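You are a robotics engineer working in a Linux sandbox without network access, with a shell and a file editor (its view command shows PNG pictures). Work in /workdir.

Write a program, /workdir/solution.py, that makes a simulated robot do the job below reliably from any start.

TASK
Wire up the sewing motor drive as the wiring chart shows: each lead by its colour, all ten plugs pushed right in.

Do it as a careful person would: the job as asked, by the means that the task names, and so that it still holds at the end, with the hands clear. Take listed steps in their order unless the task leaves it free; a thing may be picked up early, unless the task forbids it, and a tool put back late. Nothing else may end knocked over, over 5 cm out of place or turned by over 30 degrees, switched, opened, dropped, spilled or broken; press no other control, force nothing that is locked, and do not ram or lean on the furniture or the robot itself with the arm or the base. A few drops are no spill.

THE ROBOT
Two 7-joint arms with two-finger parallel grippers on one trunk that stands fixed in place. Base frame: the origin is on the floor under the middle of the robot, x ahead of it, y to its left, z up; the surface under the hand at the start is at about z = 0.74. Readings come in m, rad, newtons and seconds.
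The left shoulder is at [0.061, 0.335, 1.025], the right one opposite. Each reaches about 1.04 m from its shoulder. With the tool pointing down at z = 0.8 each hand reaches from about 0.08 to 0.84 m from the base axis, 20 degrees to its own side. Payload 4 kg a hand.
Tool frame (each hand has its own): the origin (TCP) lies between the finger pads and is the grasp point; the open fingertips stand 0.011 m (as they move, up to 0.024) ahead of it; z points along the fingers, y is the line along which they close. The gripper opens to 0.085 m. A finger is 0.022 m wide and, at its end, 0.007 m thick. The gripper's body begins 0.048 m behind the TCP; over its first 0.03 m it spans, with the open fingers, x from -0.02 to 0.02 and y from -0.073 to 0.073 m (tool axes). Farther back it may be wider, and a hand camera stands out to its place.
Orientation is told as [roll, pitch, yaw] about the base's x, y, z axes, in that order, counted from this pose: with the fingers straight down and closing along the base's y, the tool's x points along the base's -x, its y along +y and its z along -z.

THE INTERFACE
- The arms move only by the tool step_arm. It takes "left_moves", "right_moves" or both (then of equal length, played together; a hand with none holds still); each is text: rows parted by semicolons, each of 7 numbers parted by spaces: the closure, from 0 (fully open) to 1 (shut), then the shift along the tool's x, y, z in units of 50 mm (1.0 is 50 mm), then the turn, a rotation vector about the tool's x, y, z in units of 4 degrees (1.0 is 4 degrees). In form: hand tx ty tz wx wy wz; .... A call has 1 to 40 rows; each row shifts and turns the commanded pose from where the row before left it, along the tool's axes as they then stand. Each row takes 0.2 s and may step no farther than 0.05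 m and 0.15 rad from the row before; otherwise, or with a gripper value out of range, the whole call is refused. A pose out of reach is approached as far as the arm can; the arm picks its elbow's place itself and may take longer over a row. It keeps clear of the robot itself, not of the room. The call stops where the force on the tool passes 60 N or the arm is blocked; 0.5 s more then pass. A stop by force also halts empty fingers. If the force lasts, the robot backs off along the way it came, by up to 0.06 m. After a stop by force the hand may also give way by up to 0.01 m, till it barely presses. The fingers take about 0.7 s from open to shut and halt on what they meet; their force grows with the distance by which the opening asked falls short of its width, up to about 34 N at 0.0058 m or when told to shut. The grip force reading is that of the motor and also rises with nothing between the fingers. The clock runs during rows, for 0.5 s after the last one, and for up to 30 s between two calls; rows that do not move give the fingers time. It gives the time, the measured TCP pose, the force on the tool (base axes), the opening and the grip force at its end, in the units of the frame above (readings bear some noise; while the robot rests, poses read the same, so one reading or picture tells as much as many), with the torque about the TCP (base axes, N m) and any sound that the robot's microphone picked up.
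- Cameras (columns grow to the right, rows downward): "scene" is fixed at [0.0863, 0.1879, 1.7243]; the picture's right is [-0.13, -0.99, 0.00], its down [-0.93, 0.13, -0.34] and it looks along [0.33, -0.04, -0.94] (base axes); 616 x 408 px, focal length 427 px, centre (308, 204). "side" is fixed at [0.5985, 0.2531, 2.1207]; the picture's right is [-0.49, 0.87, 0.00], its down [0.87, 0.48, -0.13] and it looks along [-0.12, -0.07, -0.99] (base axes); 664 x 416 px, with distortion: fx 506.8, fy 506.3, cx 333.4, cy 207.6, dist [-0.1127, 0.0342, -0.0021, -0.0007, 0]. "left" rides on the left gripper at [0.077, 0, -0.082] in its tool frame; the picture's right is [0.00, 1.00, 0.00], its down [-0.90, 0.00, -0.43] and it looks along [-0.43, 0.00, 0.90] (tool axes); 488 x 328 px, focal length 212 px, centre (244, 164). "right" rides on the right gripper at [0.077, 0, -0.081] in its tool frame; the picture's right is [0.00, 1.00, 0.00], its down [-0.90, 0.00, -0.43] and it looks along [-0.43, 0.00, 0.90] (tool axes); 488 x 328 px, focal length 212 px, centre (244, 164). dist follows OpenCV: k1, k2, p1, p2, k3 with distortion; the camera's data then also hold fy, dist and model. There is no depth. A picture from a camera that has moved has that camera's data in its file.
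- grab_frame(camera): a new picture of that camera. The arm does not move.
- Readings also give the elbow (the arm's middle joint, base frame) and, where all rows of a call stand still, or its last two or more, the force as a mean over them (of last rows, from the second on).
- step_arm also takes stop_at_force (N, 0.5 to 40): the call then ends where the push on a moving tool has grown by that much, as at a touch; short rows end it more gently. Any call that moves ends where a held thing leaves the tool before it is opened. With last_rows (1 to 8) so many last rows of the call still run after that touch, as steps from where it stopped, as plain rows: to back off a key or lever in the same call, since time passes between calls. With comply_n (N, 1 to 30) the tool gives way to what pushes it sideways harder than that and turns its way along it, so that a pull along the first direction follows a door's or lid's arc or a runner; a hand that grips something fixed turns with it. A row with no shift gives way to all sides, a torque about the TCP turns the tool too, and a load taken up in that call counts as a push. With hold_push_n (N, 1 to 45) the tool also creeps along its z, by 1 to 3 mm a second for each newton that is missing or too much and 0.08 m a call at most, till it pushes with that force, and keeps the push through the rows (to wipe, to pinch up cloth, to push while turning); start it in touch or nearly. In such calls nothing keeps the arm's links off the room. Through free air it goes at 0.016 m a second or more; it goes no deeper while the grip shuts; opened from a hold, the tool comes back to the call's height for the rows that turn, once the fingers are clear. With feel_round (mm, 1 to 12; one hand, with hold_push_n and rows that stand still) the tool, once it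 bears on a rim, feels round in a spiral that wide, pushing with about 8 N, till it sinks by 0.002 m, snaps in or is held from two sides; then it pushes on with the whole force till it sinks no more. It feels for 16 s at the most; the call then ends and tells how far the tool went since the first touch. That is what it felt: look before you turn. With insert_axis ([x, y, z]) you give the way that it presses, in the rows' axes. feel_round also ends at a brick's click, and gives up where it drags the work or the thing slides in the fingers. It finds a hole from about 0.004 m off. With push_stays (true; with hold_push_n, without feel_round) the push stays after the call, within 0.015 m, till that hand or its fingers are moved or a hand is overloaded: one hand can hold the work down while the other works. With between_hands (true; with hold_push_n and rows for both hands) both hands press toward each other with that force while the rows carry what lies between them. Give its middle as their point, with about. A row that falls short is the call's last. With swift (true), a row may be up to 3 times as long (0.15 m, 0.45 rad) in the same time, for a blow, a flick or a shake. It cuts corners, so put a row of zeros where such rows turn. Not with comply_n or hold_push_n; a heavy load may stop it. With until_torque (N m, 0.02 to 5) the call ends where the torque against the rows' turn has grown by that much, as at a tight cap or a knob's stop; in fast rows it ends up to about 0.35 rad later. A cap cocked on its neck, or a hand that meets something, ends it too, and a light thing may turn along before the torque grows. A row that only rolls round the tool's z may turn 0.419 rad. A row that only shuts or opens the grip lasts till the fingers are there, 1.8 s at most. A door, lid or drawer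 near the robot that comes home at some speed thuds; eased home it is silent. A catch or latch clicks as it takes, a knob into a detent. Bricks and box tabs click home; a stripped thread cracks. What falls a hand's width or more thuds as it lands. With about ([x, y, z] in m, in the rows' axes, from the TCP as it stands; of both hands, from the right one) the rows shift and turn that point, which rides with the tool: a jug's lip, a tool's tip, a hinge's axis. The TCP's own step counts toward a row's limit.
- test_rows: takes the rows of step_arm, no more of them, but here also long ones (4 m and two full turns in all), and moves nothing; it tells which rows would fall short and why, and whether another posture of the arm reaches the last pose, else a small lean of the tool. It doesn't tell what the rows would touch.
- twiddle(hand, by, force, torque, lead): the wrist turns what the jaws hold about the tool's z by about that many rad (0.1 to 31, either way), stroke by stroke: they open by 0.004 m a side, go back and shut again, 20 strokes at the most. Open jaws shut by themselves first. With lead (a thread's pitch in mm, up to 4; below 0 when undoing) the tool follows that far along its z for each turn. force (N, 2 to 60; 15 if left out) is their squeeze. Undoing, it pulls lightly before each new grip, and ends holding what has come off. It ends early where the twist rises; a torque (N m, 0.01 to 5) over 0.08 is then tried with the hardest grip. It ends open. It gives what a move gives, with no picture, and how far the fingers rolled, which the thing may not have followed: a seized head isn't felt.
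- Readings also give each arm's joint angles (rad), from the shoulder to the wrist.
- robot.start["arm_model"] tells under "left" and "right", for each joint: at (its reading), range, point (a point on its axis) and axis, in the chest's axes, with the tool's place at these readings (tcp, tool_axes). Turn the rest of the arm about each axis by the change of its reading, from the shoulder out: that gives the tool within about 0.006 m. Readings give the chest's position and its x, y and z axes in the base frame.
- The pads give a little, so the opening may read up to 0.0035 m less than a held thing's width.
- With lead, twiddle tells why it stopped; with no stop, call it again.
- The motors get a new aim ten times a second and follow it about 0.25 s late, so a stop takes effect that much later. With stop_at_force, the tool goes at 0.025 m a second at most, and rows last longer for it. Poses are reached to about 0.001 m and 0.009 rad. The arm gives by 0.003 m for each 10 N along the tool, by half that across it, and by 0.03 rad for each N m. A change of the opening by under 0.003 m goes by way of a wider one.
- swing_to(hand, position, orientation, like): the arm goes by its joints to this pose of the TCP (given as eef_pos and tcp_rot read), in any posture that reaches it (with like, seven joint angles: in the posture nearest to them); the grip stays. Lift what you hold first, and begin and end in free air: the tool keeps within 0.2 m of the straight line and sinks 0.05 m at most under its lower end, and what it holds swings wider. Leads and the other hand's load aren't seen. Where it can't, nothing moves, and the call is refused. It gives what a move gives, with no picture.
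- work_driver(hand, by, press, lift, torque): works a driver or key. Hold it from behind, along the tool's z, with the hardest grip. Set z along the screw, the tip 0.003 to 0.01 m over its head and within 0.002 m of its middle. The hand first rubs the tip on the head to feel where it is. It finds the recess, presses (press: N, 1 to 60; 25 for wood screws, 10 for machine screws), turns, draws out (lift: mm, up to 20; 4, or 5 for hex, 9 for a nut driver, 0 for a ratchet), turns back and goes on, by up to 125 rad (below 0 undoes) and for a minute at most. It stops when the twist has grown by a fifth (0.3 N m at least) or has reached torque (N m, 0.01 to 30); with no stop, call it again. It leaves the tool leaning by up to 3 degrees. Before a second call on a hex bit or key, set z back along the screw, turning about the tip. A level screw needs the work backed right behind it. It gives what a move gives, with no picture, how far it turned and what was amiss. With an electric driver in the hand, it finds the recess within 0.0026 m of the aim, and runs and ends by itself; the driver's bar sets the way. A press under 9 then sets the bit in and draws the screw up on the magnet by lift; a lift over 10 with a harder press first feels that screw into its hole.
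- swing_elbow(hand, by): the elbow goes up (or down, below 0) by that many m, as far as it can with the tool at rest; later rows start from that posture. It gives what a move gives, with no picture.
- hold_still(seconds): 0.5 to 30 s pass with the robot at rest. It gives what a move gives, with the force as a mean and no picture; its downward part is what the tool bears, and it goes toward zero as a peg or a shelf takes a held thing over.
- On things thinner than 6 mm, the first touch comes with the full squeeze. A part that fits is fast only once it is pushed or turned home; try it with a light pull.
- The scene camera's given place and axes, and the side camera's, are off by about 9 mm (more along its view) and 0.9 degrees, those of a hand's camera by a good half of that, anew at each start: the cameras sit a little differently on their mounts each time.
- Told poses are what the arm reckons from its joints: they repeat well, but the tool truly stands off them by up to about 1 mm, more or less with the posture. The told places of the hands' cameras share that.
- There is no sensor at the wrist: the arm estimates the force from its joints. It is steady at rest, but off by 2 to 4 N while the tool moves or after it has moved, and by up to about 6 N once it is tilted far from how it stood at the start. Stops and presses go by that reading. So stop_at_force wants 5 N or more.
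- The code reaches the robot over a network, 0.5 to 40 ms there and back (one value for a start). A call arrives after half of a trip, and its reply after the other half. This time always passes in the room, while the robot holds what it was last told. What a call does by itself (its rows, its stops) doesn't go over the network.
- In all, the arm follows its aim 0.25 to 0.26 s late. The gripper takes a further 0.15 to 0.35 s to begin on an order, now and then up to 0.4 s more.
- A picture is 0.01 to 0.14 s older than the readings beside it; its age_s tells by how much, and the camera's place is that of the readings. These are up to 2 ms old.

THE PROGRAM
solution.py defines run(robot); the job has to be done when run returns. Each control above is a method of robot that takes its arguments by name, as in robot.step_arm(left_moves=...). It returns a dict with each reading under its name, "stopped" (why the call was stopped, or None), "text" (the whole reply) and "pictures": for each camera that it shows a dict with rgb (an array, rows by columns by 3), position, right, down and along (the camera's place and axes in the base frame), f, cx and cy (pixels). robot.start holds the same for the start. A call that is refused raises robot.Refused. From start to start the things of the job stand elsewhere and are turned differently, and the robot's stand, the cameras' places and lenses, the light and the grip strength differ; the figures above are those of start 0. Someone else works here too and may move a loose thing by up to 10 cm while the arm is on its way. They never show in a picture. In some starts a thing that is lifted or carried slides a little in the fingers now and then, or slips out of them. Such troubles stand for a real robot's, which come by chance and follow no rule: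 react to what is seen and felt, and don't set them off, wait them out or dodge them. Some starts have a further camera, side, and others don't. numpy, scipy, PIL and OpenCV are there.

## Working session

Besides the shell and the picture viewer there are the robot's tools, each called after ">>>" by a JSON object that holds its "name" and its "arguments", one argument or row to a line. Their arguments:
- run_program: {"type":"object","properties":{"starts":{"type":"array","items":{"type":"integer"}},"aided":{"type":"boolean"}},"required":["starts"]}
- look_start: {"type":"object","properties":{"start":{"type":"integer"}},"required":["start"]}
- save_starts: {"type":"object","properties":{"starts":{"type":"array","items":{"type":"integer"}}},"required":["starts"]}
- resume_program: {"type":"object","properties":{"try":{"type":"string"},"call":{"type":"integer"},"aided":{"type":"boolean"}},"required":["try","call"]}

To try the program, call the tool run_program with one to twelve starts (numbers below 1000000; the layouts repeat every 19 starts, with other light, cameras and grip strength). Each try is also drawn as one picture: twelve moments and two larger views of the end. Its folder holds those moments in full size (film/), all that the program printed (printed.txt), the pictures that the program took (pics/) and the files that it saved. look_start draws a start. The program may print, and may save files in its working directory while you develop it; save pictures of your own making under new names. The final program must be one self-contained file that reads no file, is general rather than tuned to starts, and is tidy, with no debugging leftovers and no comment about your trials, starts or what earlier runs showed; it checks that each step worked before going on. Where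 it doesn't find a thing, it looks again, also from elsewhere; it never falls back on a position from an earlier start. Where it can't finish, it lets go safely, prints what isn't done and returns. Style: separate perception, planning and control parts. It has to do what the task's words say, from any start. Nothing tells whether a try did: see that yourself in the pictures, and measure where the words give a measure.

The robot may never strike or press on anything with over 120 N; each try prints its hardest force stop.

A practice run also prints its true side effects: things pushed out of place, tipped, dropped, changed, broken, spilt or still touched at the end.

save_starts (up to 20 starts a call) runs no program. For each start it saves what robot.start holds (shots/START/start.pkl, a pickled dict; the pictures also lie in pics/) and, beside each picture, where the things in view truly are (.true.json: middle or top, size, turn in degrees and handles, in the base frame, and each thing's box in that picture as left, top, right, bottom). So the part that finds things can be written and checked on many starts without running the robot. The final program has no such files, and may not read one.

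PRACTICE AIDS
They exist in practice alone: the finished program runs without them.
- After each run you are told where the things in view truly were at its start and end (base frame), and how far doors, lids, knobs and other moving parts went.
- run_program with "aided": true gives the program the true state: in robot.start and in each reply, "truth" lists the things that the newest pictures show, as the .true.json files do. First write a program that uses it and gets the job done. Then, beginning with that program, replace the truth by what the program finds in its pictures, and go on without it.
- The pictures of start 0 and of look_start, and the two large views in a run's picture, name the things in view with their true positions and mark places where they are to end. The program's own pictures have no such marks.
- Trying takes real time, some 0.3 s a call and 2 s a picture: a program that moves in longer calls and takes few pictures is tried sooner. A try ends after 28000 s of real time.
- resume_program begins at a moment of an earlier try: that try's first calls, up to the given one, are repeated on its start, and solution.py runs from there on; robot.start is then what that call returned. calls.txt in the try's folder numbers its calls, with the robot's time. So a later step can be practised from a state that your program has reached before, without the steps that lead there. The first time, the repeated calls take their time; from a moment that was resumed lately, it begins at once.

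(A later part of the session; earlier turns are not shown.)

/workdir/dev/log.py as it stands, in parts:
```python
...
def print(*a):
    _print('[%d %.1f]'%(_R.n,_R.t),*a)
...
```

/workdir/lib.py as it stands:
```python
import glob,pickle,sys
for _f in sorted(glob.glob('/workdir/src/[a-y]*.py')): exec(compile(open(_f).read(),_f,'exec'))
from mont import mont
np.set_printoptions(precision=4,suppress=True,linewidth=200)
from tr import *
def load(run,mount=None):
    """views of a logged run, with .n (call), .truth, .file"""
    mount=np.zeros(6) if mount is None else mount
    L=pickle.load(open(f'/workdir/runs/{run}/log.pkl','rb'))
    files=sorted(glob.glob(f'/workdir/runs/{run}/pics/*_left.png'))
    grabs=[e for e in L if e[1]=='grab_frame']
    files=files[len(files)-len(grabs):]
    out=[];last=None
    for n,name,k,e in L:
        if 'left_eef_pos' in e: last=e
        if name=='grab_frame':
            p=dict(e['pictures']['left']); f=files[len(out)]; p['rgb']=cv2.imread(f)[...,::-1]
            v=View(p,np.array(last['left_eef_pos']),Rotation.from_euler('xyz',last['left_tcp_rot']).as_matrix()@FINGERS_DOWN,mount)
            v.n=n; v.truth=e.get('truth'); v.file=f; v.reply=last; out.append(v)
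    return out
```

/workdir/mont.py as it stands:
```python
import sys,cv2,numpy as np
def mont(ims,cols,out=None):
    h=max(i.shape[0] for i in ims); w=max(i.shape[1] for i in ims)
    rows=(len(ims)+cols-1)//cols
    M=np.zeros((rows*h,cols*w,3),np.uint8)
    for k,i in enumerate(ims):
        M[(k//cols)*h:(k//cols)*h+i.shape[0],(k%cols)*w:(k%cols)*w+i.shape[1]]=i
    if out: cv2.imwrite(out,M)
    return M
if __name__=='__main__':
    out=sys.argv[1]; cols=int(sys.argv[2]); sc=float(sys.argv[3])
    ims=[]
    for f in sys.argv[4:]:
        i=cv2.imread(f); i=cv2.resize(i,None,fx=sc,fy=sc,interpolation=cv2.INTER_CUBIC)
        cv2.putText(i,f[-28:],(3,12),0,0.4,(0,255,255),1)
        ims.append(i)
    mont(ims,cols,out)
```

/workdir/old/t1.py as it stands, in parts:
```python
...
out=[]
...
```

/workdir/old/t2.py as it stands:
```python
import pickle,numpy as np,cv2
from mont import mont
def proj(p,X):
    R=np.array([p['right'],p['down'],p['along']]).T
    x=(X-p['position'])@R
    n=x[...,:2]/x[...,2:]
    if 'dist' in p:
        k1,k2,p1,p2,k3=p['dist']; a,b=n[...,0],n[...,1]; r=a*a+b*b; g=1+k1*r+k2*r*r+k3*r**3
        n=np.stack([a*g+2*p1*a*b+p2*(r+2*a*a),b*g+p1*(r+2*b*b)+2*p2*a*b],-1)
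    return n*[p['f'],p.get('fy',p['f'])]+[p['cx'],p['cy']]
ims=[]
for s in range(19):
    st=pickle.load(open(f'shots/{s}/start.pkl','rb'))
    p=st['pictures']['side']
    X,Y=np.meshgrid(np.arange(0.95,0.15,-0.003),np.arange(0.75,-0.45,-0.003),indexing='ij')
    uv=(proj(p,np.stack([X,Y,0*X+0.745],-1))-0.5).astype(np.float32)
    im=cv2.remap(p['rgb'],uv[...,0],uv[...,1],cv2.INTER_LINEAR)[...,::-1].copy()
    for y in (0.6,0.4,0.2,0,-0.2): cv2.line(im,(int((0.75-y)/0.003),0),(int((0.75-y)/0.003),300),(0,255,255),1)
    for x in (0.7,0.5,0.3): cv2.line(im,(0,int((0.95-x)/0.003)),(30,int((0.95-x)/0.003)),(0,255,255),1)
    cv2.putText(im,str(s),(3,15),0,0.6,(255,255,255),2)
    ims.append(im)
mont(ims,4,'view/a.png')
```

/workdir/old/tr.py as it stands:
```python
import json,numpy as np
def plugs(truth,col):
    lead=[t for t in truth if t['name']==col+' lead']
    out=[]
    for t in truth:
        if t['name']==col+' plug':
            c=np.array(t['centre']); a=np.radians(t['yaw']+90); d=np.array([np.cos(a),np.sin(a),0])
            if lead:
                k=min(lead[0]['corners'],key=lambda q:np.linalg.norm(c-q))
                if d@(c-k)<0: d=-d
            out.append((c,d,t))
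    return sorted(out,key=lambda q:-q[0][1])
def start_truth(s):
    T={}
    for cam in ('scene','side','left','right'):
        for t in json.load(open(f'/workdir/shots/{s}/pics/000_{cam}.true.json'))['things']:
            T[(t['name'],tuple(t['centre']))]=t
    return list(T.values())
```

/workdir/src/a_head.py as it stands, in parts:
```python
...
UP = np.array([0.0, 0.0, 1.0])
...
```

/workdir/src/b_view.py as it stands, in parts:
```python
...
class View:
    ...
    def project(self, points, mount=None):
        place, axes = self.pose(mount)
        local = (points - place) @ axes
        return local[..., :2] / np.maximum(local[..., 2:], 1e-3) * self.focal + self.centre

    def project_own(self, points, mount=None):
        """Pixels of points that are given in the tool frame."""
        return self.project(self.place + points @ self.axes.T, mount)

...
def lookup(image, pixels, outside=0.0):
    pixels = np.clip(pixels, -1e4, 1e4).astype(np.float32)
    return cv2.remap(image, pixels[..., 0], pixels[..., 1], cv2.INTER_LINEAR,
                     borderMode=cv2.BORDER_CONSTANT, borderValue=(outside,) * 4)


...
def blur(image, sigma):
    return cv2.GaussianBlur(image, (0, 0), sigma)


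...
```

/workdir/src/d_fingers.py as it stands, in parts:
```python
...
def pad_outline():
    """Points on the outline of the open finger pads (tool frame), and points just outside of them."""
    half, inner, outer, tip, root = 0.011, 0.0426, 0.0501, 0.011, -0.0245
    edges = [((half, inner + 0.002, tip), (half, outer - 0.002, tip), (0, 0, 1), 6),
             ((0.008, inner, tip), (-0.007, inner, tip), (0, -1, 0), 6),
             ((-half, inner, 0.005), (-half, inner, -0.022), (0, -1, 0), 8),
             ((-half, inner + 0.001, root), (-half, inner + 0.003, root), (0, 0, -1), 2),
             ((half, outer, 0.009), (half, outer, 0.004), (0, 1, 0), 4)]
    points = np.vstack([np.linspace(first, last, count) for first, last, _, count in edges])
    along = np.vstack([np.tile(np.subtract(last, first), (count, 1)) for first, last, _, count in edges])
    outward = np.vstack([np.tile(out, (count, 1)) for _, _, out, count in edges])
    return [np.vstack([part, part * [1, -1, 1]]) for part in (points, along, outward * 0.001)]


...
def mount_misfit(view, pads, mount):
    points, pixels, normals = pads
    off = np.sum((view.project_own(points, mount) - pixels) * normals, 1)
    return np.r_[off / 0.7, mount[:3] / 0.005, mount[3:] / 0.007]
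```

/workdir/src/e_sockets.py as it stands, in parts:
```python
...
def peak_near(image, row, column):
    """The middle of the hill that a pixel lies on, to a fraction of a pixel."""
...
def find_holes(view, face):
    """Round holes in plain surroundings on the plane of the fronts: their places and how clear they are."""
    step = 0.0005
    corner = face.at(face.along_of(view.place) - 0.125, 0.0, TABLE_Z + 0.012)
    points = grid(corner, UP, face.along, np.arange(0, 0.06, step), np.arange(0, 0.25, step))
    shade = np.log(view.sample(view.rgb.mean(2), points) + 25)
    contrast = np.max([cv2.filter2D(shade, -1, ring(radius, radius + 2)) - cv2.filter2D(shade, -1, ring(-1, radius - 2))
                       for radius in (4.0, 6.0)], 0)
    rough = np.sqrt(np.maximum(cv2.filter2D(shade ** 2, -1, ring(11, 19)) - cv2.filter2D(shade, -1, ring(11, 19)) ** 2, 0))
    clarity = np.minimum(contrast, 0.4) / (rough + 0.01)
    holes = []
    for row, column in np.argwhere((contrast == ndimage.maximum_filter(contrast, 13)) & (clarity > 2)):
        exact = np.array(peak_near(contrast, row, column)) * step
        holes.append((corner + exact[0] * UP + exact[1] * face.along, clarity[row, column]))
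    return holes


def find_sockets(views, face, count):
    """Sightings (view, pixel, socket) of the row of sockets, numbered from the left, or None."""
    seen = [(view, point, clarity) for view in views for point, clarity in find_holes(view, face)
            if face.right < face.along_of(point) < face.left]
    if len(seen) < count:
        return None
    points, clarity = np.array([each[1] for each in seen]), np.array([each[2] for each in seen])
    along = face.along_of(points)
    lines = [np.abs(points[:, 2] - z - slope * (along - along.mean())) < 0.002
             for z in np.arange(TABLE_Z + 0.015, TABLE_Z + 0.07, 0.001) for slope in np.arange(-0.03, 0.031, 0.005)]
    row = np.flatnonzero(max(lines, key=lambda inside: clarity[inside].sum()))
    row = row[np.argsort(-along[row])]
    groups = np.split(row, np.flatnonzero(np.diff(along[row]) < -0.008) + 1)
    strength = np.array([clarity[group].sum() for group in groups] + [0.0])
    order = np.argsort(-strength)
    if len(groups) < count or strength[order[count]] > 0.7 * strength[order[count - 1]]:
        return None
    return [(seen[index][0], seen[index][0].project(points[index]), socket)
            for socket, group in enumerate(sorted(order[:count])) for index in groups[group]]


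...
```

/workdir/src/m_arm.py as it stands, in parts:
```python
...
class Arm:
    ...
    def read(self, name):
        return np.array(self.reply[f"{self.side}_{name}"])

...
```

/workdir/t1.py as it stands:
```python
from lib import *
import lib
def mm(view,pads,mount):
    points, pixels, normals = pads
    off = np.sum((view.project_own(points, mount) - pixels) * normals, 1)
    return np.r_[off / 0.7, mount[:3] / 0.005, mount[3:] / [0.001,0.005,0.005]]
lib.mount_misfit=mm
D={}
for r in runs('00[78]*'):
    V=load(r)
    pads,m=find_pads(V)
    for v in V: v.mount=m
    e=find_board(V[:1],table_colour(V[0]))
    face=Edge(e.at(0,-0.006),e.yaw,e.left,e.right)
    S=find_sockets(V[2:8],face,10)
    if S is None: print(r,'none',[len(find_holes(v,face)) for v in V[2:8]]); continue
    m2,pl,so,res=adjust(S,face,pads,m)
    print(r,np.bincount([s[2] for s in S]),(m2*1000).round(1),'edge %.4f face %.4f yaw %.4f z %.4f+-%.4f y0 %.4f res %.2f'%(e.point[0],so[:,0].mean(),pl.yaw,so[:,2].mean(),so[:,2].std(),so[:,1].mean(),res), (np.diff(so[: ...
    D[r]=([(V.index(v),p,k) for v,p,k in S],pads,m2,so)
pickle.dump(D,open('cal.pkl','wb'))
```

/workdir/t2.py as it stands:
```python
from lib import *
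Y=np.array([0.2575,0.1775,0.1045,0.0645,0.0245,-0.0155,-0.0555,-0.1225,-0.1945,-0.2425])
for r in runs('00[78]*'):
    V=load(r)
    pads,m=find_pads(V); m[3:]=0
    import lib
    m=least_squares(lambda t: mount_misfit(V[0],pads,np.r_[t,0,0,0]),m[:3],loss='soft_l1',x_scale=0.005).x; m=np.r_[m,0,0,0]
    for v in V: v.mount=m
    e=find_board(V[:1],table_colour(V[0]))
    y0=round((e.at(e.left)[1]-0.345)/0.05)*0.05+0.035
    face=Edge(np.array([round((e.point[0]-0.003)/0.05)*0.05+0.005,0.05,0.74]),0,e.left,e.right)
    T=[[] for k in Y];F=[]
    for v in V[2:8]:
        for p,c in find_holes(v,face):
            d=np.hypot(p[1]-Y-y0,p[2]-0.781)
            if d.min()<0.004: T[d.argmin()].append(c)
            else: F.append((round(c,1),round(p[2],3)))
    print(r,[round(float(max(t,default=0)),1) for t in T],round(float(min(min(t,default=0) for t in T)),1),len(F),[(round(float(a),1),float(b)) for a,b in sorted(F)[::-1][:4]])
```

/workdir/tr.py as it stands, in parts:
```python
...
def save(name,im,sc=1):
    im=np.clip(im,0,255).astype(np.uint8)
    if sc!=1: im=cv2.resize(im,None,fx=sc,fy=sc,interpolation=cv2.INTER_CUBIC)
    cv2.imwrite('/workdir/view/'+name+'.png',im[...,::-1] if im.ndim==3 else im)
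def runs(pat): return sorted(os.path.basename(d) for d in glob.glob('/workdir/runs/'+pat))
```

```bash
cd /workdir && python3 - <<'E'
s=open('src/e_sockets.py').read()
a=s.index('    rough = np.sqrt'); b=s.index('def find_sockets')
s=s[:a]+'''    angles = np.arange(0, 2 * np.pi, np.pi / 12)
    circle = np.array([np.cos(angles), np.sin(angles)]).T
    smooth, holes = blur(shade, 1.0), []
    for row, column in np.argwhere((contrast == ndimage.maximum_filter(contrast, 13)) & (contrast > 0.04)):
        exact = np.array(peak_near(contrast, row, column))
        around = lookup(smooth, exact[::-1] + np.multiply.outer(np.arange(4, 19), circle))
        around = around - around.mean(1, keepdims=True)
        uneven = (around - around @ circle @ circle.T * 2 / len(angles)).std()
        clarity = min(contrast[row, column], 0.3) / (uneven + 0.005)
        if clarity > 3:
            holes.append((corner + step * (exact[0] * UP + exact[1] * face.along), clarity))
    return holes


'''+s[b:]
s=s.replace("key=lambda inside: clarity[inside].sum()","key=lambda inside: (clarity[inside] ** 2).sum()")
open('src/e_sockets.py','w').write(s)
E
python3 t2.py; python3 t1.py
```

```text
007_start13 [7.3, 12.0, 12.4, 13.4, 12.8, 10.1, 10.7, 14.0, 12.8, 16.2] 5.1 9 [(3.8, 0.799), (3.8, 0.78), (3.7, 0.798), (3.6, 0.795)]
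007_start21 [10.7, 15.1, 13.8, 18.0, 18.1, 15.1, 14.9, 13.6, 12.2, 16.2] 7.9 15 [(5.1, 0.799), (5.1, 0.796), (5.1, 0.795), (5.0, 0.8)]
007_start4 [9.3, 12.7, 11.3, 15.3, 15.4, 16.1, 12.3, 11.7, 9.7, 22.9] 8.1 4 [(3.2, 0.799), (3.1, 0.798), (3.1, 0.778), (3.0, 0.795)]
008_start10 [15.0, 15.1, 12.9, 9.8, 10.6, 7.0, 12.6, 12.6, 7.5, 20.4] 4.0 3 [(3.5, 0.773), (3.5, 0.771), (3.1, 0.779)]
008_start19 [16.9, 14.9, 19.8, 20.0, 17.0, 13.4, 15.3, 14.7, 18.4, 11.8] 6.3 11 [(5.0, 0.799), (4.5, 0.795), (4.4, 0.799), (4.4, 0.799)]
008_start2 [14.6, 13.9, 16.4, 14.1, 11.5, 13.7, 11.1, 12.5, 11.4, 16.5] 6.1 3 [(4.2, 0.776), (3.5, 0.782), (3.3, 0.781)]
008_start20 [6.7, 13.7, 10.2, 11.9, 10.6, 12.5, 13.2, 14.7, 11.8, 13.4] 5.7 11 [(3.6, 0.794), (3.4, 0.785), (3.3, 0.789), (3.3, 0.784)]
008_start23 [6.3, 14.0, 8.7, 9.4, 10.7, 8.1, 10.7, 14.6, 9.8, 12.2] 6.3 10 [(10.9, 0.778), (10.3, 0.778), (8.3, 0.777), (7.8, 0.778)]
008_start28 [14.6, 14.9, 12.8, 13.9, 15.6, 11.9, 10.1, 15.6, 14.4, 13.0] 4.8 14 [(4.9, 0.795), (4.8, 0.798), (4.7, 0.799), (4.6, 0.795)]
008_start3 [12.1, 13.0, 10.8, 11.6, 14.5, 13.3, 11.1, 14.0, 17.1, 13.1] 7.7 11 [(3.9, 0.778), (3.4, 0.8), (3.3, 0.785), (3.1, 0.8)]
008_start30 [11.9, 15.5, 11.5, 11.8, 13.5, 11.4, 11.9, 12.8, 11.3, 16.0] 6.8 13 [(5.1, 0.796), (5.0, 0.799), (4.7, 0.8), (4.7, 0.799)]
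008_start5 [10.3, 12.1, 11.2, 13.1, 8.9, 9.9, 9.5, 11.2, 9.4, 10.3] 6.8 4 [(3.7, 0.779), (3.1, 0.784), (3.1, 0.775), (3.1, 0.774)]
008_start6 [7.7, 12.0, 11.8, 14.5, 15.2, 13.0, 14.4, 14.4, 13.9, 12.7] 5.5 17 [(4.0, 0.8), (3.8, 0.8), (3.7, 0.795), (3.6, 0.797)]
008_start7 [11.0, 15.0, 15.9, 13.3, 14.1, 14.7, 10.8, 10.0, 11.6, 9.0] 7.8 1 [(3.2, 0.774)]
008_start8 [11.7, 12.7, 9.7, 12.6, 12.1, 15.3, 11.0, 13.5, 14.3, 16.1] 6.1 2 [(3.6, 0.776), (3.1, 0.782)]
007_start13 [2 2 2 3 2 2 3 3 2 1] [ 2.8 -3.1 -4.6  0.3 -1.2  3.5] edge 0.6520 face 0.6533 yaw -0.0024 z 0.7806+-0.0001 y0 0.0845 res 0.25 [80.2 73.2 39.8 40.  39.9 39.9 67.  71.6 48.2]
007_start21 [1 2 2 3 2 2 3 2 2 2] [ 6.3  3.7  1.7  0.3 -0.8  5.1] edge 0.5020 face 0.5043 yaw -0.0013 z 0.7806+-0.0001 y0 0.0354 res 0.26 [80.2 73.  40.1 40.  40.2 39.8 67.2 72.  47.7]
007_start4 [1 2 2 3 2 2 3 2 2 2] [-2.4  2.5  6.2  0.3  3.9  2.9] edge 0.6480 face 0.6532 yaw 0.0003 z 0.7800+-0.0001 y0 0.0352 res 0.34 [80.2 72.9 40.  40.1 40.  40.1 67.  72.1 48.1]
008_start10 [2 2 2 3 2 2 3 3 2 2] [ 2.1 -4.2  5.1  0.3  6.7  4.9] edge 0.5520 face 0.5528 yaw 0.0011 z 0.7807+-0.0002 y0 0.0351 res 0.32 [79.6 72.7 39.6 39.8 40.  40.  66.8 72.4 47.4]
008_start19 [2 2 2 3 2 2 3 3 2 2] [-4.5  8.3  7.7  0.4 -4.2  0. ] edge 0.5000 face 0.5036 yaw 0.0009 z 0.7801+-0.0001 y0 0.1358 res 0.23 [80.1 72.9 40.1 40.1 39.8 40.2 66.9 72.1 48. ]
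008_start2 [2 2 2 3 2 3 3 3 2 1] [ 2.4 -0.   0.7  0.3 -0.5  0.4] edge 0.5020 face 0.5042 yaw -0.0002 z 0.7805+-0.0001 y0 0.0354 res 0.33 [80.3 73.  39.9 40.  39.6 40.5 66.9 72.2 48. ]
008_start20 [2 2 2 3 2 3 3 3 2 1] [ 2.8  2.6  2.2  0.3 -1.3 -7.5] edge 0.5520 face 0.5552 yaw -0.0007 z 0.7801+-0.0001 y0 0.0359 res 0.21 [80.7 73.5 40.  40.  40.  40.3 67.5 72.2 47.9]
008_start23 [2 2 2 3 2 3 2 3 2 1] [-0.2 -0.8  2.5  0.3 -6.2  3.9] edge 0.6500 face 0.6536 yaw 0.0024 z 0.7796+-0.0003 y0 0.0360 res 0.45 [80.  72.6 39.9 40.3 39.7 39.8 67.1 71.5 48.2]
008_start28 [2 2 2 3 2 2 3 3 2 1] [-5.5 -1.7  3.6  0.4  3.  -1.9] edge 0.5540 face 0.5545 yaw -0.0027 z 0.7802+-0.0003 y0 0.0341 res 0.20 [79.9 73.2 39.9 40.  40.2 39.9 67.  71.8 48.2]
008_start3 [1 2 2 3 2 3 3 3 2 1] [ 8.6 -1.  -4.8  0.3 -1.1  2.7] edge 0.5540 face 0.5538 yaw 0.0051 z 0.7807+-0.0005 y0 0.0357 res 0.64 [79.3 73.  39.7 39.8 40.  40.3 67.1 72.6 48.4]
008_start30 [2 2 2 3 2 2 3 3 2 2] [-1.6 -2.1  6.2  0.4  3.   2.9] edge 0.5000 face 0.5048 yaw 0.0030 z 0.7803+-0.0001 y0 0.0360 res 0.28 [79.8 73.1 40.  40.2 39.9 40.  67.2 72.1 48. ]
008_start5 [2 2 2 3 2 3 2 3 2 1] [ 6.9 -6.1 -3.2  0.3 -2.5 -7.4] edge 0.5020 face 0.5047 yaw 0.0003 z 0.7805+-0.0002 y0 0.0848 res 0.44 [79.8 73.5 40.  40.2 40.3 40.4 66.9 72.5 48.2]
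008_start6 [2 2 2 3 2 3 2 3 2 1] [ 1.  -3.   5.4  0.3 -4.4 -1.4] edge 0.5040 face 0.5045 yaw 0.0001 z 0.7808+-0.0001 y0 0.0355 res 0.34 [80.  73.  39.9 39.9 39.9 40.3 66.9 72.3 48. ]
008_start7 [1 2 2 3 2 2 3 3 2 2] [0.4 3.4 0.1 0.3 2.2 8.6] edge 0.6020 face 0.6045 yaw 0.0005 z 0.7803+-0.0001 y0 0.0355 res 0.36 [80.2 73.1 40.2 39.9 40.4 39.9 67.6 71.9 48.2]
008_start8 [2 2 2 3 2 2 3 3 2 1] [-1.5 -0.8  3.   0.3 -0.6  1.4] edge 0.5540 face 0.5547 yaw -0.0003 z 0.7809+-0.0002 y0 0.0356 res 0.35 [80.6 72.4 40.  40.  40.5 39.5 67.4 71.5 48.2]
```

```bash
cd /workdir && grep -o "(\[0\.49[0-9]*, [-0-9.]*, 0\.78[0-9]*\], [0-9]*" runs/005_start0/printed.txt | sort | uniq -c | sort -rn | head; sed -i 's/0.0501, 0.011, -0.0245/0.0501, 0.011, -0.0235/; s/(-half, inner, -0.022)/(-half, inner, -0.021)/' src/d_fingers.py; python3 t1.py >/dev/null; cat > t3.py <<'E'
from lib import *
D=pickle.load(open('cal.pkl','rb'))
Y=np.array([0.2575,0.1775,0.1045,0.0645,0.0245,-0.0155,-0.0555,-0.1225,-0.1945,-0.2425])
VV={r:load(r) for r in D}
P0=pad_outline()[0]; n=len(P0)//2
grp=np.tile(np.repeat(np.arange(5),[6,6,8,2,4]),2); sg=np.sign(P0[:,1])
def pts(g):
    P=P0.copy()
    P[grp==0,2]+=g[0]; P[grp==1,2]+=g[0]; P[grp==4,2]+=g[0]
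    P[grp==1,1]+=g[1]*sg[grp==1]; P[grp==2,1]+=g[2]*sg[grp==2]; P[grp==3,2]+=g[3]; P[grp==4,1]+=g[4]*sg[grp==4]
    return P
def f(x,free):
    g=x[:5]; out=[g/0.01, x[5:7]/free]
    for k,(r,(S,pads,m2,so)) in enumerate(D.items()):
        m=x[7+9*k:13+9*k]; o=x[13+9*k:16+9*k]; V=VV[r]
        T=np.c_[np.full(10,round((so[0,0]-0.005)/0.05)*0.05+0.005+x[5]),Y+round((so[:,1].mean()-0.035)/0.05)*0.05+0.035+0.0005,np.full(10,0.782+x[6])]+o
        out.append(np.array([V[i].project(T[s],m)-p for i,p,s in S]).ravel()/0.4)
        out.append(np.sum((V[0].project_own(pts(g),m)-pads[1])*pads[2],1)/0.5)
        out+= [m[:3]/0.005,m[3:]/0.005,o/0.0006]
    return np.concatenate(out)
for free in(1e-5,1e-2):
    x=np.r_[np.zeros(7),np.concatenate([np.r_[d[2],0,0,0] for d in D.values()])]
    s=least_squares(f,x,args=(free,),loss='soft_l1',x_scale=0.003,max_nfev=15)
    X=s.x[7:].reshape(-1,9)*1000
    print(s.cost,(s.x[:7]*1000).round(2),'\n',X.mean(0).round(1),'\n',X.std(0).round(1))
    R=np.array([np.sum((VV[r][0].project_own(pts(s.x[:5]),X[k,:6]/1000)-D[r][1][1])*D[r][1][2],1) for k,r in enumerate(D)])
    print(R.mean(0).reshape(2,-1).round(1)); print(R.std(0).reshape(2,-1).round(1))
E
time python3 t3.py
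```

```text
      2 ([0.492, 0.16, 0.783], 88
      2 ([0.492, 0.16, 0.782], 91
      2 ([0.492, 0.16, 0.782], 90
      1 ([0.494, 0.08, 0.782], 91
      1 ([0.494, 0.08, 0.782], 90
      1 ([0.493, 0.08, 0.78], 95
      1 ([0.492, 0.16, 0.783], 87
      1 ([0.492, 0.16, 0.782], 92
      1 ([0.492, 0.16, 0.782], 89
      1 ([0.491, 0.16, 0.784], 84
403.9916523572406 [-1.79 -1.13  0.45 -1.06 -0.57 -0.02 -0.21] 
 [ 0.5 -0.1  2.2  0.1 -0.6  1.  -0.3  0.1 -1. ] 
 [3.8 3.6 3.8 0.1 3.8 4.1 0.5 0.5 0.3]
[[-0.1  0.3  0.3  0.1  0.   0.  -0.1 -0.1 -0.1 -0.1 -0.1  0.7  0.   0.   0.   0.   0.  -0.  -0.  -0.1  0.  -0.1 -0.1 -0.   0.  -0.1]
 [-0.1  0.1  0.  -0.1 -0.1 -0.1 -0.1 -0.1 -0.1 -0.1 -0.   0.7  0.1  0.   0.   0.  -0.  -0.  -0.  -0.1  0.2 -0.1  0.   0.   0.   0. ]]
[[0.1 0.2 0.4 0.3 0.2 0.2 0.2 0.2 0.2 0.2 0.3 0.3 0.1 0.1 0.1 0.1 0.1 0.1 0.1 0.1 0.4 0.4 0.6 0.1 0.1 0.1]
 [0.2 0.2 0.2 0.2 0.2 0.2 0.2 0.2 0.2 0.2 0.3 0.2 0.2 0.1 0.1 0.1 0.1 0.1 0.1 0.1 0.4 0.3 0.1 0.1 0.1 0.1]]
353.78298044096766 [ 0.14 -0.42  1.01  0.05  0.28 -1.12 -2.19] 
 [ 1.6 -0.1  2.6  0.3 -1.   1.2 -0.   0.  -0. ] 
 [3.9 3.6 3.8 2.2 4.3 4.2 0.5 0.5 0.3]
[[-0.1  0.3  0.3  0.1  0.   0.  -0.1 -0.1 -0.1 -0.1 -0.1  0.7  0.   0.   0.   0.   0.  -0.  -0.  -0.1  0.  -0.  -0.1 -0.   0.  -0.1]
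 [-0.1  0.1  0.  -0.1 -0.1 -0.1 -0.1 -0.1 -0.1 -0.1 -0.   0.7  0.1  0.   0.   0.  -0.  -0.  -0.  -0.1  0.1 -0.1  0.   0.   0.   0. ]]
[[0.1 0.2 0.4 0.2 0.2 0.2 0.2 0.2 0.2 0.2 0.2 0.3 0.1 0.1 0.1 0.1 0.1 0.  0.1 0.1 0.4 0.3 0.6 0.2 0.2 0.1]
 [0.2 0.2 0.2 0.2 0.1 0.1 0.2 0.2 0.2 0.2 0.2 0.2 0.1 0.1 0.1 0.1 0.1 0.1 0.1 0.1 0.4 0.3 0.2 0.2 0.1 0.1]]
real	0m20.766s
user	0m22.687s
sys	0m0.235s
```

```bash
cd /workdir && python3 - <<'E'
from lib import *
L=pickle.load(open('runs/004_start0/log.pkl','rb'))
print(type(L),len(L),type(L[-1]))
import json
for e in L[-4:]:
    if isinstance(e,dict):
        print(list(e)[:12])
        for t in e.get('truth',[]):
            if t['name']=='blue plug': print(t)
    else:
        print([type(a) for a in e])
        for a in e:
            if isinstance(a,dict) and 'truth' in a: a=a['truth']
            if isinstance(a,list):
                for t in a:
                    if isinstance(t,dict) and t['name']=='blue plug': print(t)
E
```

```text
<class 'list'> 13 <class 'tuple'>
[<class 'str'>, <class 'dict'>, <class 'dict'>]
{'name': 'blue plug', 'centre': [0.491, 0.313, 0.783], 'size': [0.013, 0.013, 0.046], 'yaw': -6.0, 'tilt': 87, 'foot_top_z': [0.775, 0.791]}
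{'name': 'blue plug', 'centre': [0.442, 0.002, 0.747], 'size': [0.013, 0.013, 0.046], 'yaw': 16.0, 'tilt': 90, 'foot_top_z': [0.739, 0.754]}
{'name': 'blue plug', 'centre': [0.491, 0.313, 0.783], 'size': [0.013, 0.013, 0.046], 'yaw': -6.0, 'tilt': 87, 'foot_top_z': [0.775, 0.791]}
{'name': 'blue plug', 'centre': [0.442, 0.002, 0.747], 'size': [0.013, 0.013, 0.046], 'yaw': 16.0, 'tilt': 90, 'foot_top_z': [0.739, 0.754]}
[<class 'str'>, <class 'dict'>, <class 'dict'>]
{'name': 'blue plug', 'centre': [0.491, 0.313, 0.783], 'size': [0.013, 0.013, 0.046], 'yaw': -6.0, 'tilt': 87, 'foot_top_z': [0.775, 0.791]}
{'name': 'blue plug', 'centre': [0.442, 0.002, 0.747], 'size': [0.013, 0.013, 0.046], 'yaw': 16.0, 'tilt': 90, 'foot_top_z': [0.739, 0.754]}
{'name': 'blue plug', 'centre': [0.491, 0.313, 0.783], 'size': [0.013, 0.013, 0.046], 'yaw': -6.0, 'tilt': 87, 'foot_top_z': [0.775, 0.791]}
{'name': 'blue plug', 'centre': [0.442, 0.002, 0.747], 'size': [0.013, 0.013, 0.046], 'yaw': 16.0, 'tilt': 90, 'foot_top_z': [0.739, 0.754]}
[<class 'str'>, <class 'dict'>, <class 'dict'>]
{'name': 'blue plug', 'centre': [0.491, 0.313, 0.783], 'size': [0.013, 0.013, 0.046], 'yaw': -6.0, 'tilt': 87, 'foot_top_z': [0.775, 0.791]}
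{'name': 'blue plug', 'centre': [0.442, 0.002, 0.747], 'size': [0.013, 0.013, 0.046], 'yaw': 16.0, 'tilt': 90, 'foot_top_z': [0.739, 0.754]}
{'name': 'blue plug', 'centre': [0.491, 0.313, 0.783], 'size': [0.013, 0.013, 0.046], 'yaw': -6.0, 'tilt': 87, 'foot_top_z': [0.775, 0.791]}
{'name': 'blue plug', 'centre': [0.442, 0.002, 0.747], 'size': [0.013, 0.013, 0.046], 'yaw': 16.0, 'tilt': 90, 'foot_top_z': [0.739, 0.754]}
[<class 'str'>, <class 'dict'>, <class 'dict'>]
{'name': 'blue plug', 'centre': [0.491, 0.313, 0.783], 'size': [0.013, 0.013, 0.046], 'yaw': -6.0, 'tilt': 87, 'foot_top_z': [0.775, 0.791]}
{'name': 'blue plug', 'centre': [0.442, 0.002, 0.747], 'size': [0.013, 0.013, 0.046], 'yaw': 16.0, 'tilt': 90, 'foot_top_z': [0.739, 0.754]}
{'name': 'blue plug', 'centre': [0.491, 0.313, 0.783], 'size': [0.013, 0.013, 0.046], 'yaw': -6.0, 'tilt': 87, 'foot_top_z': [0.775, 0.791]}
{'name': 'blue plug', 'centre': [0.442, 0.002, 0.747], 'size': [0.013, 0.013, 0.046], 'yaw': 16.0, 'tilt': 90, 'foot_top_z': [0.739, 0.754]}
```

```bash
cd /workdir && tail -32 runs/005_start0/solution.py; cut -c1-260 runs/005_start0/printed.txt | head -70
```

```text
        L.go(g-R@G,R,grip=1)
        L.go(g-R@G+[0,0,0.07],R,step=0.015)
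        ahead=2*half-0.020
        def true(r):
            t=[t for t in r['truth'] if t['name']==col+' plug']
            t=min(t,key=lambda t:np.linalg.norm(t['centre']-L.p))
            return t['centre'],t['tilt'],'inhand',((t['centre']-L.p)@L.R*1000).round(1)
        R=down(0,tilt)
        L.go(S-(ahead+0.02)*X-R@G+[0,0,0.03],R,step=0.02)
        robot.grab_frame(camera='left')
        for dy,dz,pitch,mode in [(0,0,0,0),(0,.002,0,0),(0,-.002,0,0),(.002,0,0,0),(-.002,0,0,0),(0,.003,0,0),(0,-.003,0,0),(.003,0,0,0),(-.003,0,0,0),(0,0,6,0),(0,.004,0,1),(.003,-.003,0,1),(0,0,12,0),(0,0,-5,0)]:
            R=down(0,tilt+np.radians(pitch)); a=down(0,np.radians(pitch))@[-1,0,0]
            P=S+[0,dy,dz]-ahead*a-R@G
            L.go(P-0.004*X,R,step=0.01); r=L.go(P-0.004*X,R)
            print('TEST',col,dy,dz,pitch,mode,true(r))
            L.say=quiet
            if mode==0:
                L.go(P+(2*half-0.046+0.0095+0.014)*X,R,step=0.003,stop_at_force=24)
            else:
                L.play([[1,0,0,0,0,0,0]]*3,hold_push_n=20,feel_round=6,insert_axis=list(R.T@X)); L.say('feel')
            print('     ',true(L.last))
            L.say=lambda *a:None
            L.last=robot.hold_still(seconds=0.5)
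            L.say=quiet; L.say('still'); L.say=lambda *a:None
            # find where the command stands: back off, read
            L.cmd=(L.p,L.R)
            F=[]
            for k in range(8):
                L.play([[1,*(L.R.T@X*-0.004/0.05),0,0,0]]); F.append((L.last['left_ft_force'][0],round(L.p[0],4)))
            print('     pull',F)
            L.cmd=(L.p,L.R)
        L.go(L.p+[-0.04,0,0.0],down(0,tilt)); L.go(L.p*[1,1,0]+[0,0,0.768],down(0,tilt),step=0.01); L.go(L.p,L.R,grip=0.7); L.go(L.p+[0,0,0.08],L.R)
3.9 r go [ 0.35 -0.4   1.05] err [ 0.3 -0.6 -0.3] [ 2.  2. -0.] F [0.5, 0.2, -0.3] w 0.0852 0.0 [ 1.3 -0.3  1.3  1.9  0.3  1.3  3.1] 
14.2 l swing [0.42 0.3  1.02] err [ 0.4  0.3 -0.1] [-5. -3.  5.] F [0.7, 2.0, 1.9] w 0.0852 0.0 [ 1.1  0.3  1.3  1.8  2.8 -1.3  0.3] 
TEST green 0 0 0 0 ([0.476, 0.079, 0.783], 90, 'inhand', array([-5.4, -0.1, 20. ]))
31.5 l go [0.499 0.08  0.802] err [-12.8   0.4  -1.4] [ 5. 21.  3.] F [-23.1, 5.5, 7.4] w 0.0127 33.6 [ 1.1  0.9  0.9  1.8  2.3 -0.8  0.2]  heard: snap
      ([0.494, 0.08, 0.782], 90, 'inhand', array([-5.1, -0. , 19.6]))
32.6 l still [0.499 0.08  0.802] err [-12.8   0.5  -1.4] [ 5. 20.  3.] F [-22.9, 5.3, 7.0] w 0.0127 34.1 [ 1.1  0.9  0.9  1.8  2.3 -0.8  0.2] 
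     pull [(-16.5, np.float64(0.4865)), (-9.1, np.float64(0.4864)), (-3.9, np.float64(0.4863)), (2.5, np.float64(0.4862)), (8.2, np.float64(0.4845)), (0.6, np.float64(0.4748)), (0.5, np.float64(0.4705)), (1.6, np.float64(0.4666))]
TEST green 0 0.002 0 0 ([0.475, 0.079, 0.786], 91, 'inhand', array([-4.7, -0. , 19.4]))
42.0 l go [0.499 0.08  0.804] err [-25.2  -0.4  -0.9] [ 5. 18. -1.] F [-2.1, 1.2, 1.3] w 0.0127 34.2 [ 1.2  0.8  1.   1.8  2.3 -0.8  0.2] stopped in row 9 (left hand): the force on the tool changed by as much as was asked; the commanded pose now lies on the ro
      ([0.48, 0.079, 0.785], 95, 'inhand', array([-3.5, -0.2, 19. ]))
43.0 l still [0.499 0.08  0.804] err [-25.4  -0.1   0.2] [ 3.  4. -2.] F [-1.8, 1.1, 0.4] w 0.0127 33.9 [ 1.2  0.8  1.   1.8  2.3 -0.8  0.2] 
     pull [(-0.4, np.float64(0.4706)), (0.0, np.float64(0.4666)), (-0.5, np.float64(0.4622)), (-1.2, np.float64(0.4587)), (0.1, np.float64(0.4546)), (-1.2, np.float64(0.4499)), (-2.4, np.float64(0.4465)), (-0.3, np.float64(0.4417))]
TEST green 0 -0.002 0 0 ([0.475, 0.079, 0.782], 96, 'inhand', array([-4. , -0.5, 19. ]))
53.4 l go [0.499 0.08  0.8  ] err [-11.6   0.4  -1.3] [ 0. 32. -2.] F [-20.0, 3.2, 6.4] w 0.0127 34.1 [ 1.1  0.9  0.9  1.8  2.3 -0.8  0.2]  heard: snap
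      ([0.493, 0.08, 0.78], 95, 'inhand', array([-3.1,  0.1, 19.4]))
54.4 l still [0.499 0.08  0.8  ] err [-11.4   0.4  -1.3] [ 0. 30. -2.] F [-20.4, 2.8, 6.0] w 0.0127 34.1 [ 1.1  0.9  0.9  1.8  2.3 -0.8  0.2] 
     pull [(-14.4, np.float64(0.4879)), (-7.9, np.float64(0.4878)), (-0.7, np.float64(0.4877)), (7.2, np.float64(0.4875)), (12.6, np.float64(0.4872)), (2.7, np.float64(0.4795)), (1.7, np.float64(0.4712)), (1.6, np.float64(0.4669))]
TEST green 0.002 0 0 0 ([0.475, 0.082, 0.784], 92, 'inhand', array([-4. ,  0.2, 19.4]))
64.3 l go [0.499 0.082 0.802] err [-11.8  -1.4  -2.3] [-1. 29. -5.] F [-17.5, 0.8, -0.3] w 0.0127 34.0 [ 1.1  0.9  0.9  1.8  2.3 -0.8  0.2]  heard: snap
      ([0.494, 0.08, 0.782], 91, 'inhand', array([-4.4, -0. , 18.6]))
65.3 l still [0.499 0.082 0.802] err [-11.8  -1.4  -2.3] [-1. 29. -5.] F [-17.6, 0.8, -0.3] w 0.0127 33.5 [ 1.1  0.9  0.9  1.8  2.3 -0.8  0.2] 
     pull [(-12.7, np.float64(0.4875)), (-5.5, np.float64(0.4874)), (1.8, np.float64(0.4872)), (7.8, np.float64(0.4874)), (7.8, np.float64(0.4839)), (-3.4, np.float64(0.4739)), (0.2, np.float64(0.4718)), (-0.5, np.float64(0.467))]
TEST green -0.002 0 0 0 ([0.474, 0.078, 0.784], 92, 'inhand', array([-3.8, -0.1, 19.1]))
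74.8 l go [0.499 0.078 0.802] err [-24.8   0.   -0.7] [-2. 12. -0.] F [-4.9, 0.6, 1.4] w 0.0127 34.4 [ 1.2  0.8  0.9  1.8  2.3 -0.8  0.2] stopped in row 9 (left hand): the force on the tool changed by as much as was asked; the commanded pose now lies on the ro
      ([0.48, 0.077, 0.784], 95, 'inhand', array([-3.1, -0.5, 18.1]))
75.8 l still [0.499 0.078 0.802] err [-25.    0.6  -0.4] [-2.  7. -2.] F [-4.6, 0.4, -0.8] w 0.0127 34.1 [ 1.2  0.8  0.9  1.8  2.3 -0.8  0.2] 
     pull [(-2.1, np.float64(0.4713)), (0.0, np.float64(0.4667)), (-0.8, np.float64(0.4632)), (-0.5, np.float64(0.4592)), (-1.6, np.float64(0.4549)), (-2.0, np.float64(0.4505)), (-2.2, np.float64(0.4476)), (-0.2, np.float64(0.4433))]
TEST green 0 0.003 0 0 ([0.473, 0.08, 0.788], 96, 'inhand', array([-3.2,  0.3, 18.3]))
85.9 l go [0.499 0.08  0.805] err [-24.   -0.2  -0.6] [7. 7. 1.] F [-1.0, -0.3, 1.0] w 0.0127 33.5 [ 1.2  0.8  0.9  1.8  2.3 -0.8  0.2] stopped in row 10 (left hand): the force on the tool changed by as much as was asked; the commanded pose now lies on the row
      ([0.48, 0.079, 0.787], 98, 'inhand', array([-2.2, -0.4, 18.2]))
86.9 l still [0.499 0.08  0.805] err [-24.2   0.    0.6] [ 5. -1.  3.] F [-0.1, -0.3, 1.3] w 0.0127 33.6 [ 1.2  0.8  0.9  1.8  2.3 -0.8  0.2] 
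     pull [(-0.8, np.float64(0.4718)), (-0.7, np.float64(0.467)), (-0.9, np.float64(0.4631)), (-0.9, np.float64(0.4597)), (-1.5, np.float64(0.4546)), (-0.2, np.float64(0.4519)), (-0.3, np.float64(0.4477)), (-1.7, np.float64(0.4431))]
TEST green 0 -0.003 0 0 ([0.473, 0.08, 0.782], 98, 'inhand', array([-2.5, -0.4, 18.1]))
97.2 l go [0.499 0.08  0.799] err [-15.    0.4  -4.2] [ 2. 34.  0.] F [-23.6, 3.9, 1.7] w 0.0127 33.9 [ 1.1  0.9  0.9  1.8  2.3 -0.8  0.2] 
      ([0.488, 0.08, 0.778], 100, 'inhand', array([-1.8,  0.1, 17.4]))
98.3 l still [0.499 0.08  0.799] err [-14.8   0.4  -4.2] [ 2. 34.  0.] F [-23.3, 4.0, 1.7] w 0.0127 34.0 [ 1.1  0.9  0.9  1.8  2.3 -0.8  0.2] 
     pull [(-17.3, np.float64(0.4846)), (-8.9, np.float64(0.4845)), (-3.0, np.float64(0.4844)), (1.5, np.float64(0.4839)), (6.7, np.float64(0.4833)), (0.0, np.float64(0.4749)), (-1.1, np.float64(0.4704)), (-0.4, np.float64(0.4669))]
TEST green 0.003 0 0 0 ([0.472, 0.083, 0.784], 97, 'inhand', array([-1. , -0.2, 18.7]))
108.0 l go [0.499 0.082 0.802] err [-22.6   0.2  -0.7] [ 7. 13. -2.] F [-3.2, 0.5, 1.9] w 0.0127 34.1 [ 1.2  0.8  0.9  1.8  2.3 -0.8  0.2] stopped in row 9 (left hand): the force on the tool changed by as much as was asked; the commanded pose now lies on the r
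      ([0.48, 0.083, 0.784], 98, 'inhand', array([-0.9,  0.2, 17.9]))
109.1 l still [0.499 0.082 0.802] err [-22.7   0.   -0.2] [ 7.  7. -2.] F [-4.1, 0.5, 0.5] w 0.0127 33.8 [ 1.2  0.8  0.9  1.8  2.3 -0.8  0.2] 
     pull [(-2.4, np.float64(0.4741)), (-1.1, np.float64(0.4697)), (-0.8, np.float64(0.4652)), (0.0, np.float64(0.4614)), (-1.4, np.float64(0.4572)), (-0.5, np.float64(0.4538)), (0.8, np.float64(0.4489)), (0.9, np.float64(0.4448))]
TEST green -0.003 0 0 0 ([0.472, 0.077, 0.784], 99, 'inhand', array([-1.2, -0.3, 18.7]))
119.7 l go [0.499 0.076 0.802] err [-19.7   0.1  -3.2] [ 0. 25. -7.] F [-0.5, 0.5, -0.5] w 0.0127 34.0 [ 1.1  0.8  0.9  1.8  2.3 -0.8  0.2] stopped in row 11 (left hand): the force on the tool changed by as much as was asked; the commanded pose now lies on the
      ([0.481, 0.077, 0.781], 106, 'inhand', array([ 0.8,  0.4, 18.1]))
120.7 l still [0.499 0.076 0.802] err [-20.    0.2  -3.3] [ 0. 27. -7.] F [0.5, 1.1, -0.8] w 0.0127 34.2 [ 1.1  0.8  0.9  1.8  2.3 -0.8  0.2] 
     pull [(-1.2, np.float64(0.476)), (-1.1, np.float64(0.4716)), (-1.2, np.float64(0.467)), (1.4, np.float64(0.4636)), (0.8, np.float64(0.4594)), (0.1, np.float64(0.4549)), (0.5, np.float64(0.4512)), (1.3, np.float64(0.447))]
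TEST green 0 0 6 0 ([0.47, 0.08, 0.782], 113, 'inhand', array([ 0.9,  0.1, 17.3]))
130.9 l go [0.498 0.08  0.799] err [-16.6  -0.4  -3.9] [ 7. 26. -3.] F [-0.9, 1.6, 1.6] w 0.0127 33.8 [ 1.2  0.8  0.9  1.9  2.2 -0.6  0.2] stopped in row 11 (left hand): the force on the tool changed by as much as was asked; the commanded pose now lies on the 
      ([0.483, 0.079, 0.778], 120, 'inhand', array([ 1.7, -0.2, 16.9]))
132.0 l still [0.498 0.08  0.799] err [-16.9  -0.5  -3.9] [ 7. 26. -3.] F [-0.4, 1.2, 1.3] w 0.0127 33.8 [ 1.2  0.8  0.9  1.9  2.2 -0.6  0.2] 
     pull [(-0.5, np.float64(0.4762)), (-1.6, np.float64(0.473)), (-0.8, np.float64(0.4688)), (-0.9, np.float64(0.4646)), (-0.9, np.float64(0.4602)), (-0.2, np.float64(0.4565)), (-0.6, np.float64(0.4525)), (-1.3, np.float64(0.4489))]
TEST green 0 0.004 0 1 ([0.468, 0.08, 0.789], 116, 'inhand', array([ 2. ,  0.5, 17.1]))
157.5 l feel [0.468 0.08  0.806] err [14.3 -2.   6.1] [5. 9. 3.] F [-8.1, 0.4, 2.0] w 0.0127 33.6 [ 1.2  0.8  0.9  1.8  2.3 -0.8  0.1]  the left tool went since the first touch: [0.0001, -0.002, 0.0065]
      ([0.482, 0.078, 0.796], 115, 'inhand', array([ 2.3,  0.4, 16.2]))
158.5 l still [0.468 0.08  0.806] err [14.3 -2.1  6.1] [5. 9. 3.] F [-7.9, 0.1, 2.2] w 0.0127 34.0 [ 1.2  0.8  0.9  1.8  2.3 -0.8  0.1] 
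     pull [(-3.1, np.float64(0.4818)), (-0.1, np.float64(0.479)), (0.1, np.float64(0.4747)), (1.4, np.float64(0.471)), (1.1, np.float64(0.4672)), (-0.1, np.float64(0.4626)), (0.3, np.float64(0.4583)), (-0.9, np.float64(0.4552))]
TEST green 0.003 -0.003 0 1 ([0.468, 0.083, 0.783], 116, 'inhand', array([ 1.8,  0.7, 16.7]))
184.1 l feel [0.468 0.082 0.799] err [14.2 -1.8  6.4] [-4. 11.  1.] F [-9.2, 1.9, 1.4] w 0.0127 33.8 [ 1.1  0.8  0.9  1.8  2.3 -0.8  0.1]  the left tool went since the first touch: [0.0, -0.0015, 0.0064]
      ([0.482, 0.081, 0.789], 115, 'inhand', array([ 2.2,  0.4, 16.5]))
185.1 l still [0.468 0.082 0.799] err [14.2 -2.   6.5] [-4. 11.  1.] F [-9.7, 2.0, 1.5] w 0.0127 33.4 [ 1.1  0.8  0.9  1.8  2.3 -0.8  0.1] 
     pull [(-3.5, np.float64(0.4818)), (0.3, np.float64(0.4791)), (-1.1, np.float64(0.4747)), (-0.3, np.float64(0.4705)), (-2.1, np.float64(0.4671)), (-1.4, np.float64(0.4626)), (0.4, np.float64(0.4586)), (0.2, np.float64(0.4543))]
TEST green 0 0 12 0 ([0.469, 0.08, 0.779], 128, 'inhand', array([ 1.8,  0.4, 16.7]))
195.2 l go [0.496 0.08  0.795] err [-11.5  -0.4  -4.4] [  2.  16. -11.] F [-18.4, 2.0, -2.7] w 0.0127 33.9 [ 1.2  0.8  0.8  2.   2.1 -0.4  0.3] 
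      ([0.487, 0.079, 0.775], 136, 'inhand', array([ 3. , -0.1, 15.6]))
196.2 l still [0.496 0.08  0.795] err [-11.1  -0.4  -4.7] [  2.  16. -11.] F [-18.9, 1.9, -2.9] w 0.0127 33.9 [ 1.2  0.8  0.8  2.   2.1 -0.4  0.3] 
     pull [(-11.1, np.float64(0.485)), (-7.1, np.float64(0.4853)), (-1.9, np.float64(0.4847)), (-1.1, np.float64(0.4807)), (-0.7, np.float64(0.4763)), (0.3, np.float64(0.4723)), (0.4, np.float64(0.4687)), (1.8, np.float64(0.4642))]
TEST green 0 0 -5 0 ([0.468, 0.079, 0.79], 118, 'inhand', array([ 2.4, -0.4, 15. ]))
206.6 l go [0.501 0.08  0.805] err [-12.5  -0.6  -4.5] [ 5. 28. -5.] F [-21.0, 2.0, -1.1] w 0.0127 34.1 [ 1.1  0.9  0.9  1.7  2.4 -0.9  0.1] 
      ([0.485, 0.079, 0.786], 127, 'inhand', array([ 3.9,  0. , 14.5]))
```

```bash
cd /workdir && python3 - <<'E'
s=open('src/d_fingers.py').read()
a=s.index('    half, inner, outer'); b=s.index('    points = np.vstack')
s=s[:a]+'''    half, tip, root = 0.011, 0.0090, -0.0248
    edges = [((half, 0.0450, tip), (half, 0.0480, tip), (0, 0, 1), 6),
             ((0.008, 0.0414, tip), (-0.004, 0.0414, tip), (0, -1, 0), 6),
             ((-half, 0.0430, 0.004), (-half, 0.0430, -0.021), (0, -1, 0), 8),
             ((-half, 0.0440, root), (-half, 0.0455, root), (0, 0, -1), 2),
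             ((half, 0.0495, 0.007), (half, 0.0495, 0.002), (0, 1, 0), 4)]
'''+s[b:]
s=s.replace("mount[3:] / 0.007","mount[3:] / 0.004")
open('src/d_fingers.py','w').write(s)
s=open('t1.py').read().replace("lib.mount_misfit=mm\n","")
open('t1.py','w').write(s)
E
python3 t1.py | cut -c1-140; python3 - <<'E'
from lib import *
ims=[]
for r in runs('008*'):
    V=load(r); v=V[1]
    ims.append(v.rgb[60:260,60:430][::-1,::-1])
save('a',mont([i.astype(np.uint8) for i in ims],4))
E
```

```text
007_start13 [2 2 2 3 2 2 3 3 2 1] [ 1.8 -3.1 -4.6  1.9 -0.8  3. ] edge 0.6520 face 0.6540 yaw -0.0023 z 0.7809+-0.0001 y0 0.0845 res 0.25 [8
007_start21 [1 2 2 2 2 2 3 2 2 2] [ 5.   3.8  1.5  2.3 -1.7  4.7] edge 0.5040 face 0.5050 yaw -0.0009 z 0.7811+-0.0001 y0 0.0353 res 0.29 [8
007_start4 [1 2 2 3 2 2 3 2 2 2] [-3.   2.5  6.1  0.   3.1  1.9] edge 0.6480 face 0.6538 yaw 0.0003 z 0.7805+-0.0001 y0 0.0351 res 0.30 [80.
008_start10 [2 2 2 3 2 2 3 3 2 2] [ 1.3 -4.3  5.   0.6  6.8  4. ] edge 0.5520 face 0.5534 yaw 0.0012 z 0.7810+-0.0002 y0 0.0352 res 0.31 [79
008_start19 [2 2 2 3 2 2 3 3 2 2] [-5.5  8.5  7.6  2.7 -6.6 -0.4] edge 0.5000 face 0.5041 yaw 0.0005 z 0.7804+-0.0001 y0 0.1356 res 0.23 [80
008_start2 [2 2 2 3 2 3 3 3 2 1] [ 1.6  0.   0.6  0.4 -1.1  0.1] edge 0.5020 face 0.5049 yaw -0.0003 z 0.7809+-0.0001 y0 0.0353 res 0.32 [80
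008_start20 [2 2 2 3 2 3 3 3 2 1] [ 2.1  2.6  2.1 -0.3 -1.4 -7.6] edge 0.5520 face 0.5559 yaw -0.0007 z 0.7806+-0.0001 y0 0.0359 res 0.19 [8
008_start23 [2 2 2 3 2 3 2 3 2 1] [-0.9 -0.9  2.4  0.1 -5.7  3. ] edge 0.6520 face 0.6542 yaw 0.0025 z 0.7800+-0.0003 y0 0.0360 res 0.44 [80
008_start28 [2 2 2 3 2 2 3 3 2 1] [-6.7 -1.7  3.2  6.1  3.6 -1.6] edge 0.5540 face 0.5548 yaw -0.0028 z 0.7803+-0.0003 y0 0.0341 res 0.22 [7
008_start3 [1 2 2 3 2 3 3 3 2 1] [ 7.5 -1.  -4.8  1.1 -0.6  3. ] edge 0.5540 face 0.5546 yaw 0.0052 z 0.7810+-0.0005 y0 0.0358 res 0.63 [79.
008_start30 [2 2 2 3 2 2 3 3 2 2] [-2.6 -2.2  6.   2.2  3.8  2.9] edge 0.5020 face 0.5054 yaw 0.0032 z 0.7806+-0.0001 y0 0.0361 res 0.27 [79
008_start5 [2 2 2 3 2 3 2 3 2 1] [ 6.1 -6.1 -3.2 -0.2 -1.2 -6.4] edge 0.5020 face 0.5055 yaw 0.0004 z 0.7809+-0.0002 y0 0.0850 res 0.37 [79.
008_start6 [2 2 2 3 2 3 2 3 2 1] [-0.  -2.8  5.2  2.1 -5.4 -1.8] edge 0.5040 face 0.5052 yaw -0.0000 z 0.7812+-0.0001 y0 0.0355 res 0.31 [80
008_start7 [1 2 2 3 2 2 3 3 2 2] [-0.3  3.5  0.1 -0.3  1.3  8.3] edge 0.6020 face 0.6052 yaw 0.0003 z 0.7807+-0.0001 y0 0.0354 res 0.36 [80.
008_start8 [2 2 2 3 2 2 2 3 2 1] [-2.2 -0.9  2.9  1.2  0.1  0.4] edge 0.5560 face 0.5552 yaw -0.0004 z 0.7812+-0.0003 y0 0.0356 res 0.36 [80
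```

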